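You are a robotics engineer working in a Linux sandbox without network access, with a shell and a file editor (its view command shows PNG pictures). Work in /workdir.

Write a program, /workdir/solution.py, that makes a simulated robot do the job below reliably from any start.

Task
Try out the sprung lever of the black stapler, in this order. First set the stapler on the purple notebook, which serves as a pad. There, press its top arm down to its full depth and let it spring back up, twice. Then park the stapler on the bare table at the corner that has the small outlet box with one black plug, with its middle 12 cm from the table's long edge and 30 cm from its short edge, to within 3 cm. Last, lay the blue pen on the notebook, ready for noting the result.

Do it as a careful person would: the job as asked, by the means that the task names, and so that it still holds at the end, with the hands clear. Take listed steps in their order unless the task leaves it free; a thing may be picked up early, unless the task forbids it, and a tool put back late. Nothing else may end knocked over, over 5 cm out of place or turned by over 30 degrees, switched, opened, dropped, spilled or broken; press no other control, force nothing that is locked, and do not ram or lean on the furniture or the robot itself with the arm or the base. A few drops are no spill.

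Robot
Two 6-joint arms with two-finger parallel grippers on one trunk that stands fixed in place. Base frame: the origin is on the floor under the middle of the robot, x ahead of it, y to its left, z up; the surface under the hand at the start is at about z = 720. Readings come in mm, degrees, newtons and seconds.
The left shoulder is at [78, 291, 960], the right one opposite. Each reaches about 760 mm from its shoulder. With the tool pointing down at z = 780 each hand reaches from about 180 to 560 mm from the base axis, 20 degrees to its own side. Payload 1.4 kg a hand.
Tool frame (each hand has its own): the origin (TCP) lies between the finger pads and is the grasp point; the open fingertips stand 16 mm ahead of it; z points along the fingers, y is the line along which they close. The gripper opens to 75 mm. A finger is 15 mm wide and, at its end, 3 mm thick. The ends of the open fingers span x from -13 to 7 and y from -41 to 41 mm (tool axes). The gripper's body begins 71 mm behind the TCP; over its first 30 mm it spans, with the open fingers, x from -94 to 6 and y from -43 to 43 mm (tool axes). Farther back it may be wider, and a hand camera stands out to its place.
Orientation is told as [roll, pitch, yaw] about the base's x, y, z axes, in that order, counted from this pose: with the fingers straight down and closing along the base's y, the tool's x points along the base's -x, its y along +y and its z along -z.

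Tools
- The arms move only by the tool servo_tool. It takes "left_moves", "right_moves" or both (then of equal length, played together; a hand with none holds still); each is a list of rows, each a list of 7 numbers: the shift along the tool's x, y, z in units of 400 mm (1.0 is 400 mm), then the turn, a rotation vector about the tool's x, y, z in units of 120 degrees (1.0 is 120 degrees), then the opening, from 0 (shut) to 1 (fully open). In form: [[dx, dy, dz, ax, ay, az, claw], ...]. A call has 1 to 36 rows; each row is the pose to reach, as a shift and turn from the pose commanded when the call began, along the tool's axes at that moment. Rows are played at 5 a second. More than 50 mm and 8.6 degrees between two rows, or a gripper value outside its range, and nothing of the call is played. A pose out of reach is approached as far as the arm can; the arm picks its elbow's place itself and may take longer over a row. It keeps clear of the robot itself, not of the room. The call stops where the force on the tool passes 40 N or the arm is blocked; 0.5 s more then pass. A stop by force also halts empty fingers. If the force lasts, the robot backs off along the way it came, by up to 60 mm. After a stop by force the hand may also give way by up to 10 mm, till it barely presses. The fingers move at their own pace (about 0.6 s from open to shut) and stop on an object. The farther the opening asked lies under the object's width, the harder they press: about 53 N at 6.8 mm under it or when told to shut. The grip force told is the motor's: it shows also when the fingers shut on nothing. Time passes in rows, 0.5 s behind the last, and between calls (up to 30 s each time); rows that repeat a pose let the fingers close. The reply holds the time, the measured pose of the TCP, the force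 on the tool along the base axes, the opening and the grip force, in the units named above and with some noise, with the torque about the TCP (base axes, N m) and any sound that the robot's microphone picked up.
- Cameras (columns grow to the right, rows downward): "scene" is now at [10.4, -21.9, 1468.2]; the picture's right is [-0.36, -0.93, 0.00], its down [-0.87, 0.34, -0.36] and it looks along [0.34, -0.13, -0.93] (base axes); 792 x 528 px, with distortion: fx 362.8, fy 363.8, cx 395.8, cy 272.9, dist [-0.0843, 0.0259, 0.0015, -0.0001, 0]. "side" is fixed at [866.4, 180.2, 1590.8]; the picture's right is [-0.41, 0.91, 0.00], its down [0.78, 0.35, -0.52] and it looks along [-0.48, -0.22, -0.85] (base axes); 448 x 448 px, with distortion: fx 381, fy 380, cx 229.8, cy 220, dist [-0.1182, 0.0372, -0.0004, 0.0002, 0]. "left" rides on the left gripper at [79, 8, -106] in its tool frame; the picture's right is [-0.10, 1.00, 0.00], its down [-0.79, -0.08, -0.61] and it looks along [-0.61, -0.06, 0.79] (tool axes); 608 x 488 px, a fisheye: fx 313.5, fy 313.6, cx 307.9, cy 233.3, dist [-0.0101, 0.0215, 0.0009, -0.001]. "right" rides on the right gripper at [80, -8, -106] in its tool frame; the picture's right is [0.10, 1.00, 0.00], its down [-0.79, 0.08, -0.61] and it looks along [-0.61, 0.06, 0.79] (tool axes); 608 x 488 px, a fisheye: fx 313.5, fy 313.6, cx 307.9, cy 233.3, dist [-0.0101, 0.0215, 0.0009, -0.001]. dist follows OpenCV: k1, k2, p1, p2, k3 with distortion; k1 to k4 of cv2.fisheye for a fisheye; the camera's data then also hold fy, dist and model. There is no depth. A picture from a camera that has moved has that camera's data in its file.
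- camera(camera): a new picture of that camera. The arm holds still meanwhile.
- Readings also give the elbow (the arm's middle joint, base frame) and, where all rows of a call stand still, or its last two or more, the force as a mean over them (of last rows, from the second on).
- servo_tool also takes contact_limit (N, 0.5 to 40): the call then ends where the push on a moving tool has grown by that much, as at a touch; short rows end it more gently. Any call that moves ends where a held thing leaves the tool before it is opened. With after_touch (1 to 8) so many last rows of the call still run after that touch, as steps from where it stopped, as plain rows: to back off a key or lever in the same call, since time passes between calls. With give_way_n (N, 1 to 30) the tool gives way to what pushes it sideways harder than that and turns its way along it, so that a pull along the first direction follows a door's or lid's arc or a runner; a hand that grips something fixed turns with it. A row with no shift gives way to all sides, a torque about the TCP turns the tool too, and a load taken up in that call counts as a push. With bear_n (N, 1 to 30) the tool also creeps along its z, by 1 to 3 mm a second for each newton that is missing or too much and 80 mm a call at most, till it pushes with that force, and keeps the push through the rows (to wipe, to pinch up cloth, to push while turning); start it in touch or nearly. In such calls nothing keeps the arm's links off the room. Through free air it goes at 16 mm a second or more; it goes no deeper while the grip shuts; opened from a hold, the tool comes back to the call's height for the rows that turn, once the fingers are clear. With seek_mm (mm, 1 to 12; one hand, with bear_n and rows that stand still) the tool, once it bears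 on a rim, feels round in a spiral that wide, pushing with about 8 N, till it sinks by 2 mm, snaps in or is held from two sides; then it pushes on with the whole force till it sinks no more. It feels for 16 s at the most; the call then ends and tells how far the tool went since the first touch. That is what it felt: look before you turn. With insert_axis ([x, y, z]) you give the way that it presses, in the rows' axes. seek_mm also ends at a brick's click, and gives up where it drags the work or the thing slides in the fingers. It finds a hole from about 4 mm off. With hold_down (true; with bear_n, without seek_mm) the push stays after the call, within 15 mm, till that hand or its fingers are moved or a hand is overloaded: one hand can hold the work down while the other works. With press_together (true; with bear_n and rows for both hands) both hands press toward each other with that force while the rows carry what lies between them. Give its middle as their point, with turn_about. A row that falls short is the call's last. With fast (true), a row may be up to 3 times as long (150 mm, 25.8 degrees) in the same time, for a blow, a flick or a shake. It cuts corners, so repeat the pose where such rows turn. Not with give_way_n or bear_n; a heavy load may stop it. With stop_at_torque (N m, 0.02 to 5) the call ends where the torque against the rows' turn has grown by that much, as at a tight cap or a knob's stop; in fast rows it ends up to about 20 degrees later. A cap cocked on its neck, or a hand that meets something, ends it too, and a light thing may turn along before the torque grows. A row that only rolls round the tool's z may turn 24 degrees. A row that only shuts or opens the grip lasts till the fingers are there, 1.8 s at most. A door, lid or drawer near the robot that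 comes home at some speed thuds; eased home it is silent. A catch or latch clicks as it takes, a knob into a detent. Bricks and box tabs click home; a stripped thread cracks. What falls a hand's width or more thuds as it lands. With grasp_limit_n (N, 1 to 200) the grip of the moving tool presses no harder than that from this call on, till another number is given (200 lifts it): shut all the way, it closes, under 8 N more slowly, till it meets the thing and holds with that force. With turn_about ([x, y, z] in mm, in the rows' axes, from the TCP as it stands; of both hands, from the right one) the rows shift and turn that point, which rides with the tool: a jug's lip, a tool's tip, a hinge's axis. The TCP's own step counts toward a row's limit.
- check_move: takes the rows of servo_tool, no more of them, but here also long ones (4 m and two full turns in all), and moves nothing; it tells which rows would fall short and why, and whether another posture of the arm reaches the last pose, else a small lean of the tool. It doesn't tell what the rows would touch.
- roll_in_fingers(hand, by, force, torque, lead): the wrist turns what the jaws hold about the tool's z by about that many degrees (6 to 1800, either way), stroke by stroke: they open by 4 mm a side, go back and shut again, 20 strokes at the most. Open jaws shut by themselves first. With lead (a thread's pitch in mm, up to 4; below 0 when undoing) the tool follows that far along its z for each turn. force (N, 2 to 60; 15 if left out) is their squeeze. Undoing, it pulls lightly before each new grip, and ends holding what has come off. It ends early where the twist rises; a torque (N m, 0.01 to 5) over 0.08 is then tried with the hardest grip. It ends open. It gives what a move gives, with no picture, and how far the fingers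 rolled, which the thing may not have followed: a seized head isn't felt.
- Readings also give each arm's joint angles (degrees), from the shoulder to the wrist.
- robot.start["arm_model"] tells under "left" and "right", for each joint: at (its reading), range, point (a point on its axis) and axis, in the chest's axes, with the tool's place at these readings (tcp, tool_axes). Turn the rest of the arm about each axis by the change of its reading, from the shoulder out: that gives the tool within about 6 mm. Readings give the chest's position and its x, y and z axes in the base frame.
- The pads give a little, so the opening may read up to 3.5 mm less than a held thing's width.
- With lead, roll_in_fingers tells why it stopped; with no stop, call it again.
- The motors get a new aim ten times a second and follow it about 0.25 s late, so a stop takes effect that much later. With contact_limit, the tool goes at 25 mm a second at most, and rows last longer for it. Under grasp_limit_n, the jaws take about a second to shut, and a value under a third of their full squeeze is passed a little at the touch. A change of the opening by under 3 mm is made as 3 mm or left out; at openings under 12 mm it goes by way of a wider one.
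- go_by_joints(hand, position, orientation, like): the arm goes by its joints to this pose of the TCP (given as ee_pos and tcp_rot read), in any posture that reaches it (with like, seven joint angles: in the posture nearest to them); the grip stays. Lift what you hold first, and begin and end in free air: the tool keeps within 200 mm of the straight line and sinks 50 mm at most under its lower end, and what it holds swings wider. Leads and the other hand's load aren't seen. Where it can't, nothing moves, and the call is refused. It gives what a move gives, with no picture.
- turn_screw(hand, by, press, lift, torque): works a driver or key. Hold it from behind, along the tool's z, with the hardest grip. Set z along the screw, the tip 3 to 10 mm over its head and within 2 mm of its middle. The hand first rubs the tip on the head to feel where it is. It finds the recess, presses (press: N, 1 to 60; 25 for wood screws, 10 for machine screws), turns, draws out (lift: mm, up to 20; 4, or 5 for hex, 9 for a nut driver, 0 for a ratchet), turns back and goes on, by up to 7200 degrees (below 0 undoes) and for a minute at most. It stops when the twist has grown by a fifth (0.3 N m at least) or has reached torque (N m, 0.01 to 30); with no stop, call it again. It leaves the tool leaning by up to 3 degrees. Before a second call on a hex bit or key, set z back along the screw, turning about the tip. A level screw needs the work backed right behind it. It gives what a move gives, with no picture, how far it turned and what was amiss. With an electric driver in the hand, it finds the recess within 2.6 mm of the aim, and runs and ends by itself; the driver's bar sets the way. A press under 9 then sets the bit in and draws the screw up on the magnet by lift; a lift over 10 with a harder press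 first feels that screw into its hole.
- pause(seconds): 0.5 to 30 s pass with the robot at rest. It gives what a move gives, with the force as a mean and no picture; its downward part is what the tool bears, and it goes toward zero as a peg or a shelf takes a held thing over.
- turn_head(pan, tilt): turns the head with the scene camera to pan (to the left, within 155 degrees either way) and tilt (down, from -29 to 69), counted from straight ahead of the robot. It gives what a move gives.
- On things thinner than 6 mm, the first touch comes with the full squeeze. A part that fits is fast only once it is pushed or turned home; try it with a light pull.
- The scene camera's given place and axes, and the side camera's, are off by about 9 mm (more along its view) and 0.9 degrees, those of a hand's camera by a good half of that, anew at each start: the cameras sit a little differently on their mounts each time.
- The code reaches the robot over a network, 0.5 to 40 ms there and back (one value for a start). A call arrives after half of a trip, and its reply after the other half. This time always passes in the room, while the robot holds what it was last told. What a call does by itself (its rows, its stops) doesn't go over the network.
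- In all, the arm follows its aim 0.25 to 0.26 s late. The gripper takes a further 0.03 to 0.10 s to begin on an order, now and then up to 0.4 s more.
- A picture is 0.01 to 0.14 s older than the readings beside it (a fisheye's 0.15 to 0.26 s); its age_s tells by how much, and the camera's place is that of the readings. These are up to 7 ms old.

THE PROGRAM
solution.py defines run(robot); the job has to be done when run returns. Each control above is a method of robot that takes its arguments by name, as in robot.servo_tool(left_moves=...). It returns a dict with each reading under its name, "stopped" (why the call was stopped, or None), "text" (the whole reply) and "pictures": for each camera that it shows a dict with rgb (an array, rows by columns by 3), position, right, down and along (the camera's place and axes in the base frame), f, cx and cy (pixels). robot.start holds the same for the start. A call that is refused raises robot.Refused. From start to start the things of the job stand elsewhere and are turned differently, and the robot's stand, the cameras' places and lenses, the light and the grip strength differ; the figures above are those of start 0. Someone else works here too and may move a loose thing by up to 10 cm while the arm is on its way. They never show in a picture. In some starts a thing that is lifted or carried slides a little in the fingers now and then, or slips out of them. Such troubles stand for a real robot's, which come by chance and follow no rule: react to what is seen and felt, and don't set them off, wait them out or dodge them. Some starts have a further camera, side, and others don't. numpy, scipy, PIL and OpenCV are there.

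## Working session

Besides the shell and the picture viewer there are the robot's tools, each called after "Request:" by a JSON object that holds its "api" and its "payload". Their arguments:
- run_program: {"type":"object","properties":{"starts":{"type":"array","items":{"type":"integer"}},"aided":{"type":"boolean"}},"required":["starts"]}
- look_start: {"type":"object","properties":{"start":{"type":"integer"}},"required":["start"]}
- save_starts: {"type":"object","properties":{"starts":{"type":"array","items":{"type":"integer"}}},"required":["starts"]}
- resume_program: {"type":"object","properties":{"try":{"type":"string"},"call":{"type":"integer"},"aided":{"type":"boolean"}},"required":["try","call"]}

Start 0 reads:
t: 0.0
left_ee_pos: [292.6, 161.8, 1016.6]
left_tcp_rot: [0.2, -0.2, -0.2]
left_force: [-0.1, -0.3, -0.1]
left_moment: [0.03, -0.03, 0.0]
left_finger_gap: 75.0
left_gripper_force: 0.1
left_joint angles: [26.8, 8.6, 0.0, 87.0, 84.4, 90.3, 26.5]
left_elbow: [113.0, 272.9, 1221.1]
right_ee_pos: [351.8, -178.9, 938.0]
right_tcp_rot: [0.4, -0.2, 0.0]
right_force: [-0.4, -0.2, 0.2]
right_moment: [0.02, 0.0, 0.02]
right_finger_gap: 75.0
right_gripper_force: 0.1
right_joint angles: [19.7, 18.8, 0.0, 92.1, 68.7, 89.7, 19.7]
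right_elbow: [158.8, -264.0, 1210.1]
chest position: [-0.1, 0.1, 960.0]
chest axes: [[1.0, 0.0, 0.0], [0.0, 1.0, 0.0], [0.0, 0.0, 1.0]]
head pan, tilt: [-21.2, 68.8]
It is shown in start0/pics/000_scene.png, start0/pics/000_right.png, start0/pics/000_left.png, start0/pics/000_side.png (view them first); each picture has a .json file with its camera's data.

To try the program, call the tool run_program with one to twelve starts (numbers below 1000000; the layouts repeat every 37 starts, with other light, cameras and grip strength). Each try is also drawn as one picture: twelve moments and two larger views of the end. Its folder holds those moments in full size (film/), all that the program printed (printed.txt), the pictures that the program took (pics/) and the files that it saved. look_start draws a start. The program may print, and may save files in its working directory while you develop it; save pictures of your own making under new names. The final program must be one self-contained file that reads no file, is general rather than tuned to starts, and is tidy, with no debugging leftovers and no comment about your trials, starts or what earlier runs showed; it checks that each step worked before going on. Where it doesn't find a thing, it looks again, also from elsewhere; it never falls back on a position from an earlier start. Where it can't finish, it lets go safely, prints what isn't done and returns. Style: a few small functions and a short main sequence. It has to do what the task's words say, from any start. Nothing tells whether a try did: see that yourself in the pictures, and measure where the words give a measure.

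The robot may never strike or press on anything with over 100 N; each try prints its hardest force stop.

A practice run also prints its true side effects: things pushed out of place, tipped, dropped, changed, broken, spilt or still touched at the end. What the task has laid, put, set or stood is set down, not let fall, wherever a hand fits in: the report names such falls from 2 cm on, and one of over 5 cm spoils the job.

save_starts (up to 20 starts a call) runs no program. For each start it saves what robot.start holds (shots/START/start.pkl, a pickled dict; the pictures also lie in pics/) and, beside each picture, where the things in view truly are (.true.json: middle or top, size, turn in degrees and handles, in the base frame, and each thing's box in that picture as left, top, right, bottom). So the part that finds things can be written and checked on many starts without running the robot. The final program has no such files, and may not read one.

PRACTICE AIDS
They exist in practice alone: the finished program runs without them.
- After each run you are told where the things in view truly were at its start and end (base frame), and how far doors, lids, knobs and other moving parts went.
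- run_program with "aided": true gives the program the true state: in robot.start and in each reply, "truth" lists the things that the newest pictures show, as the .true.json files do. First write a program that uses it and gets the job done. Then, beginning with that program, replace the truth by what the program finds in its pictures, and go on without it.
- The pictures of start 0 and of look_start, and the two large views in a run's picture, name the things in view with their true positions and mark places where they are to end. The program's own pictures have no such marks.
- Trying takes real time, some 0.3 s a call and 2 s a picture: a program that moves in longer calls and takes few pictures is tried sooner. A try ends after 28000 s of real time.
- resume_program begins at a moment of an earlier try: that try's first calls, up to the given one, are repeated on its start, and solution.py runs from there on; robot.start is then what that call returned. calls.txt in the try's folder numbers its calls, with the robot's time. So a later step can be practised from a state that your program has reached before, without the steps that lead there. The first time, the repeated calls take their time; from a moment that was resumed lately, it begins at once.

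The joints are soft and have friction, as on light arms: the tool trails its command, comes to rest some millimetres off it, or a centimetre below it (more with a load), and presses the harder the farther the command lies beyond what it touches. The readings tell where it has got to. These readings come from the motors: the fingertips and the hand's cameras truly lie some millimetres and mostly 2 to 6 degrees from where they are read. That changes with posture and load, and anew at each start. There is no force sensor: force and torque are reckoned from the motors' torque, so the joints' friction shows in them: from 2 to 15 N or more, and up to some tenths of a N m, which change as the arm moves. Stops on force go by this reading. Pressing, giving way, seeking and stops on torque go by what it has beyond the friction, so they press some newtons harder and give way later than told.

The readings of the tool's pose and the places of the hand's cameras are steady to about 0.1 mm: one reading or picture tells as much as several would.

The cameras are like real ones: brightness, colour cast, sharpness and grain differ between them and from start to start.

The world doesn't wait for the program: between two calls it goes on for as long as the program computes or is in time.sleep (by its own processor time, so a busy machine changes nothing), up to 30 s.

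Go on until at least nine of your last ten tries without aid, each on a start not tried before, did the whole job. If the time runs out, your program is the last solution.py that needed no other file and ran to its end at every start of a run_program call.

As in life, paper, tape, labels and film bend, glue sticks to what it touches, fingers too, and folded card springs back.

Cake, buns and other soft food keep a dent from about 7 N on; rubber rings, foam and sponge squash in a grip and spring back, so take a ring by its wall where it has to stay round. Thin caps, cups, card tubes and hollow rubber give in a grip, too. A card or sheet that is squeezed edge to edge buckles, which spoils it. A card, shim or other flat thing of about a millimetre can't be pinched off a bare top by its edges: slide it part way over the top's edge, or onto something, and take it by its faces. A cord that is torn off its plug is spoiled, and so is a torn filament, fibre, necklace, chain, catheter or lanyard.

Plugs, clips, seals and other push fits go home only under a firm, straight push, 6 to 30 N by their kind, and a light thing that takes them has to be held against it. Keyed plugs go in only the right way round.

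```bash
cd /workdir; ls -laR . | head -50; for f in start0/pics/*.json; do echo $f; cat $f; echo; done; nproc; python3 -V; python3 -c "import cv2, scipy, numpy; print(cv2.__version__, scipy.__version__, numpy.__version__)"
```

```text
.:
total 16
drwxr-xr-x  4 agent agent 4096 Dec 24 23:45 .
drwxr-xr-x 22 root  root  4096 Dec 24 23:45 ..
drwxr-xr-x  2 agent agent 4096 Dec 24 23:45 pics
drwxr-xr-x  3 agent agent 4096 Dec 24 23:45 start0

./pics:
total 8
drwxr-xr-x 2 agent agent 4096 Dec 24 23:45 .
drwxr-xr-x 4 agent agent 4096 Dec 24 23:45 ..

./start0:
total 12
drwxr-xr-x 3 agent agent 4096 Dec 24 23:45 .
drwxr-xr-x 4 agent agent 4096 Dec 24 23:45 ..
drwxr-xr-x 2 agent agent 4096 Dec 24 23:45 pics

./start0/pics:
total 1808
drwxr-xr-x 2 agent agent   4096 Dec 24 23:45 .
drwxr-xr-x 3 agent agent   4096 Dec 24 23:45 ..
-rw-r--r-- 1 agent agent    271 Jan  1  1970 000_left.json
-rw-r--r-- 1 agent agent 380602 Jan  1  1970 000_left.png
-rw-r--r-- 1 agent agent    273 Jan  1  1970 000_right.json
-rw-r--r-- 1 agent agent 471915 Jan  1  1970 000_right.png
-rw-r--r-- 1 agent agent    274 Jan  1  1970 000_scene.json
-rw-r--r-- 1 agent agent 619941 Jan  1  1970 000_scene.png
-rw-r--r-- 1 agent agent    275 Jan  1  1970 000_side.json
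-rw-r--r-- 1 agent agent 346977 Jan  1  1970 000_side.png
start0/pics/000_left.json
{"position": [212.9, 168.1, 1122.0], "right": [0.0998, 0.995, 0.0047], "down": [0.7843, -0.0816, 0.615], "along": [0.6123, -0.0577, -0.7885], "f": 313.5, "cx": 307.9, "cy": 233.3, "fy": 313.6, "dist": [-0.0101, 0.0215, 0.0009, -0.001], "model": "fisheye", "age_s": 0.225}
start0/pics/000_right.json
{"position": [272.4, -187.6, 1043.6], "right": [-0.0993, 0.9951, 0.0064], "down": [0.7838, 0.0742, 0.6165], "along": [0.6129, 0.0663, -0.7873], "f": 313.5, "cx": 307.9, "cy": 233.3, "fy": 313.6, "dist": [-0.0101, 0.0215, 0.0009, -0.001], "model": "fisheye", "age_s": 0.187}
start0/pics/000_scene.json
{"position": [10.4, -21.9, 1468.2], "right": [-0.3619, -0.9322, 0.0], "down": [-0.8689, 0.3373, -0.3624], "along": [0.3378, -0.1311, -0.932], "f": 362.8, "cx": 395.8, "cy": 272.9, "fy": 363.8, "dist": [-0.0843, 0.0259, 0.0015, -0.0001, 0], "model": "radial", "age_s": 0.052}
start0/pics/000_side.json
{"position": [866.4, 180.2, 1590.8], "right": [-0.4116, 0.9114, 0.0], "down": [0.7764, 0.3507, -0.5237], "along": [-0.4772, -0.2155, -0.8519], "f": 381.0, "cx": 229.8, "cy": 220.0, "fy": 380.0, "dist": [-0.1182, 0.0372, -0.0004, 0.0002, 0], "model": "radial", "age_s": 0.075}
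2
Python 3.13.15
4.12.0 1.16.1 2.3.5
```

View /workdir/start0/pics/000_scene.png

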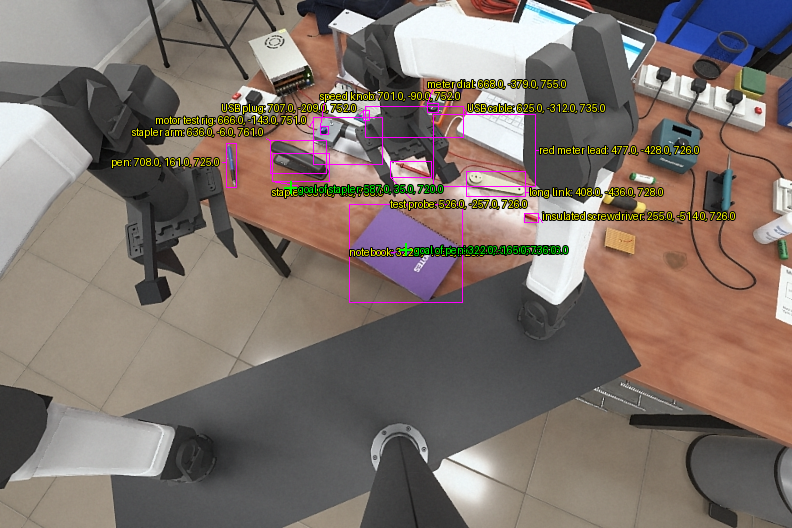

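View /workdir/start0/pics/000_right.png

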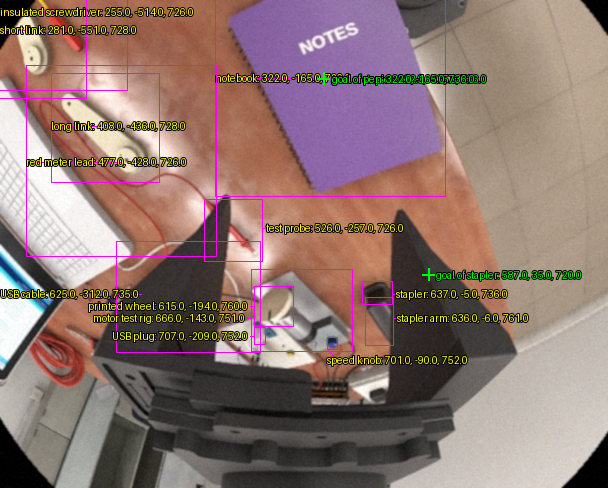

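View /workdir/start0/pics/000_left.png

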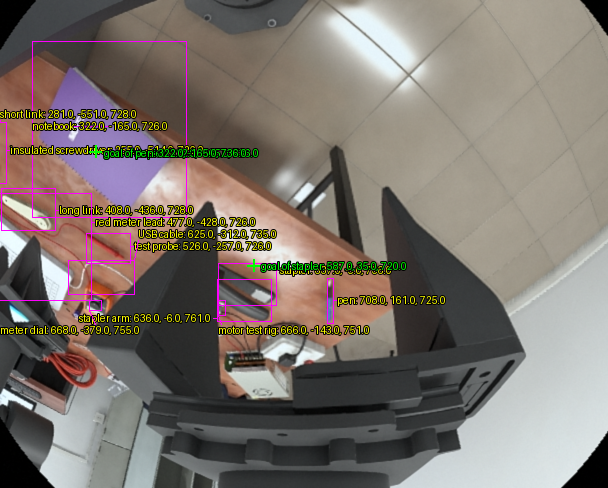

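View /workdir/start0/pics/000_side.png

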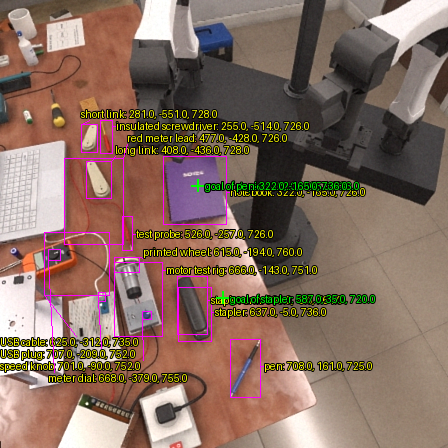

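Request:
{"api": "save_starts", "payload": {"starts": [0,1,2,3,4,5,6,7,8,9,10,11,12,13,14,15,16,17,18,19]}}

```text
shots/0: start.pkl, pics/000_scene.true.json, pics/000_right.true.json, pics/000_left.true.json, pics/000_side.true.json
shots/1: start.pkl, pics/000_scene.true.json, pics/000_right.true.json, pics/000_left.true.json, pics/000_side.true.json
shots/2: start.pkl, pics/000_scene.true.json, pics/000_right.true.json, pics/000_left.true.json, pics/000_side.true.json
shots/3: start.pkl, pics/000_scene.true.json, pics/000_right.true.json, pics/000_left.true.json, pics/000_side.true.json
shots/4: start.pkl, pics/000_scene.true.json, pics/000_right.true.json, pics/000_left.true.json, pics/000_side.true.json
shots/5: start.pkl, pics/000_scene.true.json, pics/000_right.true.json, pics/000_left.true.json, pics/000_side.true.json
shots/6: start.pkl, pics/000_scene.true.json, pics/000_right.true.json, pics/000_left.true.json, pics/000_side.true.json
shots/7: start.pkl, pics/000_scene.true.json, pics/000_right.true.json, pics/000_left.true.json, pics/000_side.true.json
shots/8: start.pkl, pics/000_scene.true.json, pics/000_right.true.json, pics/000_left.true.json, pics/000_side.true.json
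shots/9: start.pkl, pics/000_scene.true.json, pics/000_right.true.json, pics/000_left.true.json, pics/000_side.true.json
shots/10: start.pkl, pics/000_scene.true.json, pics/000_right.true.json, pics/000_left.true.json, pics/000_side.true.json
shots/11: start.pkl, pics/000_scene.true.json, pics/000_right.true.json, pics/000_left.true.json, pics/000_side.true.json
shots/12: start.pkl, pics/000_scene.true.json, pics/000_right.true.json, pics/000_left.true.json, pics/000_side.true.json
shots/13: start.pkl, pics/000_scene.true.json, pics/000_right.true.json, pics/000_left.true.json, pics/000_side.true.json
shots/14: start.pkl, pics/000_scene.true.json, pics/000_right.true.json, pics/000_left.true.json, pics/000_side.true.json
shots/15: start.pkl, pics/000_scene.true.json, pics/000_right.true.json, pics/000_left.true.json, pics/000_side.true.json
shots/16: start.pkl, pics/000_scene.true.json, pics/000_right.true.json, pics/000_left.true.json, pics/000_side.true.json
shots/17: start.pkl, pics/000_scene.true.json, pics/000_right.true.json, pics/000_left.true.json, pics/000_side.true.json
shots/18: start.pkl, pics/000_scene.true.json, pics/000_right.true.json, pics/000_left.true.json, pics/000_side.true.json
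shots/19: start.pkl, pics/000_scene.true.json, pics/000_right.true.json, pics/000_left.true.json, pics/000_side.true.json
```

Request:
{"api": "look_start", "payload": {"start": 1}}

```text
t: 0.0
left_ee_pos: [314.2, 112.7, 970.3]
left_tcp_rot: [-0.8, -0.3, -0.1]
left_force: [-0.6, 0.3, -1.0]
left_moment: [-0.03, 0.02, 0.03]
left_finger_gap: 74.9
left_gripper_force: 0.1
left_joint angles: [32.0, 17.0, 0.0, 87.2, 75.2, 89.5, 31.8]
left_elbow: [142.0, 249.0, 1211.9]
right_ee_pos: [315.8, -99.6, 937.4]
right_tcp_rot: [-0.1, 0.7, 0.1]
right_force: [-0.5, 0.1, 0.5]
right_moment: [0.02, -0.01, -0.01]
right_finger_gap: 74.9
right_gripper_force: 0.1
right_joint angles: [33.6, 20.6, 0.0, 90.0, 70.0, 89.7, 33.5]
right_elbow: [154.2, -237.0, 1206.9]
chest position: [0.0, -0.0, 960.1]
chest axes: [[1.0, 0.0, 0.0], [0.0, 1.0, 0.0], [0.0, 0.0, 1.0]]
head pan, tilt: [-18.0, 68.8]
pictures: runs/002_start1/pics/000_scene.png, runs/002_start1/pics/000_right.png, runs/002_start1/pics/000_left.png, runs/002_start1/pics/000_side.png
```

```bash
cd /workdir; cat shots/0/pics/000_scene.true.json | python3 -m json.tool | head -230 | tr -d ' \n'; echo; python3 - <<'E'
import pickle
s=pickle.load(open('shots/0/start.pkl','rb'))
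for k,v in s.items():
    if k=='pictures':
        for c,p in v.items(): print(c,{a:(b if a!='rgb' else b.shape) for a,b in p.items()})
    else: print(k,repr(v))
E
```

```text
{"time_s":0.0,"things":[{"name":"stapler","centre":[637.0,-5.0,736.0],"size":[150.0,38.0,32.0],"yaw":-135.0,"tilt":0,"foot_top_z":[720.0,752.0],"box":[272,153,329,181]},{"name":"notebook","centre":[322.0,-165.0,726.0],"size":[155.0,210.0,13.0],"yaw":124.0,"tilt":0,"foot_top_z":[720.0,733.0],"box":[349,204,462,302]},{"name":"staplerarm","centre":[636.0,-6.0,761.0],"handles":[[665.0,23.0,776.0]],"moves":"turns","axis":[-0.71,0.71,0.0],"pivot":[595.0,-47.0,744.0],"now":-0.0,"shut_open":[0.0,9.0],"box":[270,140,326,173]},{"name":"tablefrontedge","top":[202.0,-357.0,720.0],"size":[1600.0,230.0],"yaw":-135.0},{"name":"pen","centre":[708.0,161.0,725.0],"size":[142.0,12.0,10.0],"yaw":175.0,"tilt":0,"foot_top_z":[720.0,730.0],"box":[226,143,236,187]},{"name":"testprobe","centre":[526.0,-257.0,726.0],"size":[111.0,14.0,14.0],"yaw":-135.0,"tilt":8,"foot_top_z":[717.0,736.0],"box":[390,161,431,177]},{"name":"printedwheel","centre":[615.0,-194.0,760.0],"moves":"turns","axis":[-0.71,-0.71,0.0],"pivot":[617.0,-192.0,760.0],"now":0.0,"shut_open":[0.0,360.0]},{"name":"longlink","centre":[408.0,-436.0,728.0],"size":[145.0,44.0,17.0],"yaw":-127.0,"tilt":0,"foot_top_z":[720.0,737.0],"box":[466,171,525,196]},{"name":"redmeterlead","centre":[477.0,-428.0,726.0],"corners":[[633.0,-367.0,762.0],[487.0,-297.0,724.0],[371.0,-540.0,721.0],[380.0,-550.0,721.0]
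stopped None
text 't: 0.0\nleft_ee_pos: [292.6, 161.8, 1016.6]\nleft_tcp_rot: [0.2, -0.2, -0.2]\nleft_force: [-0.1, -0.3, -0.1]\nleft_moment: [0.03, -0.03, 0.0]\nleft_finger_gap: 75.0\nleft_gripper_force: 0.1\nleft_joint angles: [26.8, 8.6, 0.0, 87.0, 84.4, 90.3, 26.5]\nleft_elbow: [113.0, 272.9, 1221.1]\nright_ee_pos: [351.8, -178.9, 938.0]\nright_tcp_rot: [0.4, -0.2, 0.0]\nright_force: [-0.4, -0.2, 0.2]\nright_moment: [0.02, 0.0, 0.02]\nright_finger_gap: 75.0\nright_gripper_force: 0.1\nright_joint angles: [19.7, 18.8, 0.0, 92.1, 68.7, 89.7, 19.7]\nright_elbow: [158.8, -264.0, 1210.1]\nchest position: [-0.1, 0.1, 960.0]\nchest axes: [[1.0, 0.0, 0.0], [0.0, 1.0, 0.0], [0.0, 0.0, 1.0]]\nhead pan, tilt: [-21.2, 68.8]'
t 0.0
left_ee_pos [292.6, 161.8, 1016.6]
left_tcp_rot [0.2, -0.2, -0.2]
left_force [-0.1, -0.3, -0.1]
left_moment [0.03, -0.03, 0.0]
left_finger_gap 75.0
left_gripper_force 0.1
left_joint angles [26.8, 8.6, 0.0, 87.0, 84.4, 90.3, 26.5]
left_elbow [113.0, 272.9, 1221.1]
right_ee_pos [351.8, -178.9, 938.0]
right_tcp_rot [0.4, -0.2, 0.0]
right_force [-0.4, -0.2, 0.2]
right_moment [0.02, 0.0, 0.02]
right_finger_gap 75.0
right_gripper_force 0.1
right_joint angles [19.7, 18.8, 0.0, 92.1, 68.7, 89.7, 19.7]
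right_elbow [158.8, -264.0, 1210.1]
chest position [-0.1, 0.1, 960.0]
chest axes [[1.0, 0.0, 0.0], [0.0, 1.0, 0.0], [0.0, 0.0, 1.0]]
head pan, tilt [-21.2, 68.8]
scene {'position': array([  10.4,  -21.9, 1468.2]), 'right': array([-0.3619, -0.9322,  0.    ]), 'down': array([-0.8689,  0.3373, -0.3624]), 'along': array([ 0.3378, -0.1311, -0.932 ]), 'f': 362.8, 'cx': 395.8, 'cy': 272.9, 'fy': 363.8, 'dist': array([-0.0843,  0.0259,  0.0015, -0.0001,  0.    ]), 'model': 'radial', 'age_s': 0.052, 'rgb': (528, 792, 3)}
right {'position': array([ 272.4, -187.6, 1043.6]), 'right': array([-0.0993,  0.9951,  0.0064]), 'down': array([0.7838, 0.0742, 0.6165]), 'along': array([ 0.6129,  0.0663, -0.7873]), 'f': 313.5, 'cx': 307.9, 'cy': 233.3, 'fy': 313.6, 'dist': array([-0.0101,  0.0215,  0.0009, -0.001 ]), 'model': 'fisheye', 'age_s': 0.187, 'rgb': (488, 608, 3)}
left {'position': array([ 212.9,  168.1, 1122. ]), 'right': array([0.0998, 0.995 , 0.0047]), 'down': array([ 0.7843, -0.0816,  0.615 ]), 'along': array([ 0.6123, -0.0577, -0.7885]), 'f': 313.5, 'cx': 307.9, 'cy': 233.3, 'fy': 313.6, 'dist': array([-0.0101,  0.0215,  0.0009, -0.001 ]), 'model': 'fisheye', 'age_s': 0.225, 'rgb': (488, 608, 3)}
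side {'position': array([ 866.4,  180.2, 1590.8]), 'right': array([-0.4116,  0.9114,  0.    ]), 'down': array([ 0.7764,  0.3507, -0.5237]), 'along': array([-0.4772, -0.2155, -0.8519]), 'f': 381.0, 'cx': 229.8, 'cy': 220.0, 'fy': 380.0, 'dist': array([-0.1182,  0.0372, -0.0004,  0.0002,  0.    ]), 'model': 'radial', 'age_s': 0.075, 'rgb': (448, 448, 3)}
arm_model {'left': {'at': [26.75, 8.59, 0.0, 86.99, 84.38, 90.3, 26.53], 'range': [[-148.0, 173.0], [-88.0, 118.0], [0.0, 0.0], [2.0, 175.0], [-88.0, 88.0], [2.0, 178.0], [-118.0, 118.0]], 'point': [[60.0, 300.0, -40.9], [77.8, 291.0, 0.0], [77.8, 291.0, 0.0], [113.0, 273.2, 261.0], [336.0, 160.8, 296.9], [371.3, 143.1, 223.0], [336.2, 161.0, 187.6]], 'axis': [[0.0, 0.0, -1.0], [0.4502, 0.893, 0.0], [0.0, 0.0, 0.0], [0.4502, 0.893, 0.0], [0.4502, 0.893, 0.0], [0.893, -0.4502, 0.0008], [-0.003, -0.0043, 1.0]], 'slides': [False, False, False, False, False, False, False], 'tcp': [292.6, 161.7, 56.5], 'tool_axes': [[-1.0, 0.0039, -0.003], [0.0039, 1.0, 0.0043], [0.003, 0.0043, -1.0]]}, 'right': {'at': [19.73, 18.85, 0.0, 92.08, 68.72, 89.71, 19.7], 'range': [[-148.0, 173.0], [-88.0, 118.0], [0.0, 0.0], [2.0, 175.0], [-88.0, 88.0], [2.0, 178.0], [-118.0, 118.0]], 'point': [[60.0, -300.0, -40.9], [78.8, -293.2, 0.0], [78.8, -293.2, 0.0], [159.1, -264.4, 249.8], [394.7, -179.9, 218.4], [432.3, -166.5, 144.6], [395.2, -179.6, 109.1]], 'axis': [[0.0, 0.0, 1.0], [-0.3376, 0.9413, 0.0], [0.0, 0.0, 0.0], [-0.3376, 0.9413, 0.0], [-0.3376, 0.9413, 0.0], [-0.9413, -0.3376, -0.0061], [0.004, 0.0069, -1.0]], 'slides': [False, False, False, False, False, False, False], 'tcp': [351.8, -178.7, -22.1], 'tool_axes': [[-1.0, -0.0005, -0.004], [-0.0006, 1.0, 0.0069], [0.004, 0.0069, -1.0]]}}
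```

Request:
{"api": "save_starts", "payload": {"starts": [20,21,22,23,24,25,26]}}

```text
shots/20: start.pkl, pics/000_scene.true.json, pics/000_right.true.json, pics/000_left.true.json, pics/000_side.true.json
shots/21: start.pkl, pics/000_scene.true.json, pics/000_right.true.json, pics/000_left.true.json, pics/000_side.true.json
shots/22: start.pkl, pics/000_scene.true.json, pics/000_right.true.json, pics/000_left.true.json, pics/000_side.true.json
shots/23: start.pkl, pics/000_scene.true.json, pics/000_right.true.json, pics/000_left.true.json, pics/000_side.true.json
shots/24: start.pkl, pics/000_scene.true.json, pics/000_right.true.json, pics/000_left.true.json, pics/000_side.true.json
shots/25: start.pkl, pics/000_scene.true.json, pics/000_right.true.json, pics/000_left.true.json, pics/000_side.true.json
shots/26: start.pkl, pics/000_scene.true.json, pics/000_right.true.json, pics/000_left.true.json, pics/000_side.true.json
```

```bash
cd /workdir; python3 - <<'E'
import json,pickle,glob
T=json.load(open('shots/0/pics/000_scene.true.json'))
for k in T:
    if k!='things': print(k,T[k])
for t in T['things']: print(t)
print()
for i in range(27):
    d={}
    for f in glob.glob(f'shots/{i}/pics/*.true.json'):
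        J=json.load(open(f))
        for t in J['things']: d[t['name']]=t
    s=pickle.load(open(f'shots/{i}/start.pkl','rb'))
    print(i,'side' in s['pictures'],s['head pan, tilt'],*[(n,d[n].get('centre',d[n].get('top')),d[n].get('yaw')) for n in ['stapler','notebook','pen','table front edge'] if n in d], [ (n,d[n].get('centre',d[n].get('top'))) for n in d if 'goal' in n])
E
```

```text
time_s 0.0
{'name': 'stapler', 'centre': [637.0, -5.0, 736.0], 'size': [150.0, 38.0, 32.0], 'yaw': -135.0, 'tilt': 0, 'foot_top_z': [720.0, 752.0], 'box': [272, 153, 329, 181]}
{'name': 'notebook', 'centre': [322.0, -165.0, 726.0], 'size': [155.0, 210.0, 13.0], 'yaw': 124.0, 'tilt': 0, 'foot_top_z': [720.0, 733.0], 'box': [349, 204, 462, 302]}
{'name': 'stapler arm', 'centre': [636.0, -6.0, 761.0], 'handles': [[665.0, 23.0, 776.0]], 'moves': 'turns', 'axis': [-0.71, 0.71, 0.0], 'pivot': [595.0, -47.0, 744.0], 'now': -0.0, 'shut_open': [0.0, 9.0], 'box': [270, 140, 326, 173]}
{'name': 'table front edge', 'top': [202.0, -357.0, 720.0], 'size': [1600.0, 230.0], 'yaw': -135.0}
{'name': 'pen', 'centre': [708.0, 161.0, 725.0], 'size': [142.0, 12.0, 10.0], 'yaw': 175.0, 'tilt': 0, 'foot_top_z': [720.0, 730.0], 'box': [226, 143, 236, 187]}
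{'name': 'test probe', 'centre': [526.0, -257.0, 726.0], 'size': [111.0, 14.0, 14.0], 'yaw': -135.0, 'tilt': 8, 'foot_top_z': [717.0, 736.0], 'box': [390, 161, 431, 177]}
{'name': 'printed wheel', 'centre': [615.0, -194.0, 760.0], 'moves': 'turns', 'axis': [-0.71, -0.71, 0.0], 'pivot': [617.0, -192.0, 760.0], 'now': 0.0, 'shut_open': [0.0, 360.0]}
{'name': 'long link', 'centre': [408.0, -436.0, 728.0], 'size': [145.0, 44.0, 17.0], 'yaw': -127.0, 'tilt': 0, 'foot_top_z': [720.0, 737.0], 'box': [466, 171, 525, 196]}
{'name': 'red meter lead', 'centre': [477.0, -428.0, 726.0], 'corners': [[633.0, -367.0, 762.0], [487.0, -297.0, 724.0], [371.0, -540.0, 721.0], [380.0, -550.0, 721.0]], 'top_z': 773.0, 'box': [433, 114, 535, 186]}
{'name': 'USB cable', 'centre': [625.0, -312.0, 735.0], 'corners': [[631.0, -451.0, 729.0], [708.0, -208.0, 772.0], [708.0, -208.0, 772.0], [566.0, -348.0, 722.0]], 'top_z': 788.0, 'box': [365, 106, 463, 137]}
{'name': 'motor test rig', 'centre': [666.0, -143.0, 751.0], 'size': [170.0, 76.0, 62.0], 'yaw': -135.0, 'tilt': 0, 'foot_top_z': [720.0, 782.0], 'box': [313, 117, 382, 164]}
{'name': 'insulated screwdriver', 'centre': [255.0, -514.0, 726.0], 'size': [11.0, 145.0, 13.0], 'yaw': 135.0, 'tilt': 30, 'foot_top_z': [717.0, 734.0], 'box': [524, 213, 538, 222]}
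{'name': 'USB plug', 'centre': [707.0, -209.0, 752.0], 'size': [12.0, 11.0, 24.0], 'yaw': -141.0, 'tilt': 0, 'foot_top_z': [740.0, 764.0], 'box': [363, 110, 369, 120]}
{'name': 'speed knob', 'centre': [701.0, -90.0, 752.0], 'handles': [[701.0, -90.0, 753.0]], 'moves': 'turns', 'axis': [0.0, 0.0, -1.0], 'pivot': [701.0, -90.0, 745.0], 'now': 0.0, 'shut_open': [0.0, 270.0], 'box': [320, 126, 328, 134]}
{'name': 'meter dial', 'centre': [668.0, -379.0, 755.0], 'handles': [[668.0, -379.0, 756.0]], 'moves': 'turns', 'axis': [0.0, 0.0, -1.0], 'pivot': [668.0, -379.0, 751.0], 'now': 0.0, 'shut_open': [0.0, 270.0], 'box': [427, 103, 438, 112]}
{'name': 'short link', 'centre': [281.0, -551.0, 728.0], 'size': [110.0, 44.0, 17.0], 'yaw': -155.0, 'tilt': 0, 'foot_top_z': [720.0, 737.0]}

0 True [-21.2, 68.8] ('stapler', [637.0, -5.0, 736.0], -135.0) ('notebook', [322.0, -165.0, 726.0], 124.0) ('pen', [708.0, 161.0, 725.0], 175.0) ('table front edge', [202.0, -357.0, 720.0], -135.0) []
1 True [-18.0, 68.8] ('stapler', [473.0, 22.0, 736.0], -135.0) ('notebook', [288.0, -191.0, 726.0], 135.0) ('pen', [686.0, 204.0, 725.0], 24.0) ('table front edge', [166.0, -392.0, 720.0], -135.0) []
2 True [-18.2, 60.5] ('stapler', [515.0, -132.0, 736.0], -135.0) ('notebook', [286.0, -287.0, 726.0], -67.0) ('pen', [586.0, 56.0, 725.0], 132.0) ('table front edge', [131.0, -428.0, 720.0], -135.0) []
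3 True [-14.2, 58.1] ('stapler', [549.0, 76.0, 736.0], -135.0) ('notebook', [345.0, -90.0, 726.0], 30.0) ('pen', [613.0, 231.0, 725.0], -130.0) ('table front edge', [166.0, -322.0, 720.0], -135.0) []
4 True [-16.6, 67.5] ('stapler', [576.0, -131.0, 736.0], -135.0) ('notebook', [286.0, -187.0, 726.0], -44.0) ('pen', [677.0, 204.0, 725.0], -43.0) ('table front edge', [166.0, -392.0, 720.0], -135.0) []
5 True [-6.4, 68.8] ('stapler', [499.0, -53.0, 736.0], -135.0) ('notebook', [260.0, -278.0, 726.0], -47.0) ('pen', [569.0, 196.0, 725.0], -80.0) ('table front edge', [95.0, -392.0, 720.0], -135.0) []
6 True [21.6, 60.9] ('stapler', [354.0, 296.0, 736.0], -90.0) ('notebook', [311.0, -14.0, 726.0], 117.0) ('pen', [314.0, 521.0, 725.0], 17.0) ('table front edge', [345.0, -210.0, 720.0], -90.0) []
7 True [-16.1, 55.2] ('stapler', [558.0, -59.0, 736.0], -135.0) ('notebook', [304.0, -314.0, 726.0], -49.0) ('pen', [623.0, 97.0, 725.0], 115.0) ('table front edge', [131.0, -428.0, 720.0], -135.0) []
8 True [8.7, 67.7] ('stapler', [499.0, 2.0, 736.0], -135.0) ('notebook', [278.0, -180.0, 726.0], 60.0) ('pen', [638.0, 134.0, 725.0], 39.0) ('table front edge', [95.0, -392.0, 720.0], -135.0) []
9 True [-4.8, 65.5] ('stapler', [483.0, 97.0, 736.0], -135.0) ('notebook', [352.0, -116.0, 726.0], -24.0) ('pen', [510.0, 187.0, 725.0], 47.0) ('table front edge', [166.0, -322.0, 720.0], -135.0) []
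10 True [-7.5, 68.8] ('stapler', [427.0, 96.0, 736.0], -135.0) ('notebook', [289.0, -177.0, 726.0], -65.0) ('pen', [595.0, 217.0, 725.0], 175.0) ('table front edge', [131.0, -357.0, 720.0], -135.0) []
11 True [-9.3, 66.9] ('stapler', [508.0, -55.0, 736.0], -135.0) ('notebook', [317.0, -250.0, 726.0], 83.0) ('pen', [745.0, 151.0, 725.0], 177.0) ('table front edge', [166.0, -392.0, 720.0], -135.0) []
12 True [-17.5, 68.8] ('stapler', [424.0, -41.0, 736.0], -135.0) ('notebook', [325.0, -252.0, 726.0], 33.0) ('pen', [564.0, 66.0, 725.0], -46.0) ('table front edge', [131.0, -428.0, 720.0], -135.0) []
13 True [-21.7, 58.8] ('stapler', [576.0, -114.0, 736.0], -135.0) ('notebook', [303.0, -264.0, 726.0], -133.0) ('pen', [683.0, 157.0, 725.0], -38.0) ('table front edge', [131.0, -428.0, 720.0], -135.0) []
14 True [-4.2, 61.8] ('stapler', [498.0, -21.0, 736.0], -135.0) ('notebook', [310.0, -141.0, 726.0], 141.0) ('pen', [579.0, 185.0, 725.0], 128.0) ('table front edge', [131.0, -357.0, 720.0], -135.0) []
15 True [-9.5, 61.1] ('stapler', [422.0, 66.0, 736.0], -135.0) ('notebook', [306.0, -124.0, 726.0], 133.0) ('pen', [665.0, 185.0, 725.0], 42.0) ('table front edge', [166.0, -322.0, 720.0], -135.0) []
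16 True [4.3, 67.8] ('stapler', [441.0, 61.0, 736.0], -135.0) ('notebook', [284.0, -160.0, 726.0], -135.0) ('pen', [592.0, 103.0, 725.0], -168.0) []
17 True [-18.7, 62.7] ('stapler', [471.0, -3.0, 736.0], -135.0) ('notebook', [298.0, -173.0, 726.0], -46.0) ('pen', [569.0, 151.0, 725.0], -22.0) ('table front edge', [95.0, -392.0, 720.0], -135.0) []
18 True [-8.5, 63.7] ('stapler', [511.0, 3.0, 736.0], -135.0) ('notebook', [293.0, -105.0, 726.0], -14.0) ('pen', [648.0, 244.0, 725.0], 97.0) []
19 True [-6.9, 68.3] ('stapler', [429.0, 4.0, 736.0], -135.0) ('notebook', [256.0, -283.0, 726.0], -132.0) ('pen', [570.0, 127.0, 725.0], -107.0) ('table front edge', [131.0, -428.0, 720.0], -135.0) []
20 True [9.3, 60.2] ('stapler', [619.0, 24.0, 736.0], -135.0) ('notebook', [354.0, -76.0, 726.0], 146.0) ('pen', [635.0, 239.0, 725.0], 33.0) ('table front edge', [166.0, -322.0, 720.0], -135.0) []
21 True [13.0, 68.2] ('stapler', [602.0, -11.0, 736.0], -135.0) ('notebook', [324.0, -144.0, 726.0], 67.0) ('pen', [634.0, 216.0, 725.0], -21.0) ('table front edge', [166.0, -322.0, 720.0], -135.0) []
22 True [-22.5, 53.3] ('stapler', [476.0, 26.0, 736.0], -135.0) ('notebook', [362.0, -164.0, 726.0], -37.0) ('pen', [680.0, 224.0, 725.0], -55.0) ('table front edge', [166.0, -392.0, 720.0], -135.0) []
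23 True [-8.8, 62.4] ('stapler', [556.0, -29.0, 736.0], -135.0) ('notebook', [293.0, -195.0, 726.0], 33.0) ('pen', [703.0, 201.0, 725.0], -100.0) ('table front edge', [131.0, -357.0, 720.0], -135.0) []
24 True [-4.0, 62.0] ('stapler', [617.0, 42.0, 736.0], -135.0) ('notebook', [314.0, -133.0, 726.0], 1.0) ('pen', [650.0, 199.0, 725.0], 22.0) ('table front edge', [131.0, -357.0, 720.0], -135.0) []
25 True [10.7, 68.8] ('stapler', [493.0, 77.0, 736.0], -135.0) ('notebook', [349.0, -199.0, 726.0], 98.0) ('pen', [694.0, 195.0, 725.0], -142.0) ('table front edge', [202.0, -357.0, 720.0], -135.0) []
26 True [-17.3, 68.3] ('stapler', [445.0, -34.0, 736.0], -135.0) ('notebook', [262.0, -189.0, 726.0], 116.0) ('pen', [603.0, 170.0, 725.0], -175.0) ('table front edge', [95.0, -322.0, 720.0], -135.0) []
```

```bash
cd /workdir; python3 - <<'E'
import pickle,cv2,numpy as np
ims=[]
for i in range(12):
    s=pickle.load(open(f'shots/{i}/start.pkl','rb'))
    im=s['pictures']['scene']['rgb'][:,:,::-1].copy()
    im=cv2.resize(im,(660,440))
    cv2.putText(im,str(i),(10,30),0,1,(0,255,255),2)
    ims.append(im)
cv2.imwrite('/tmp/m.png',np.vstack([np.hstack(ims[i:i+3]) for i in range(0,12,3)]))
E
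```

```text
(no output)
```

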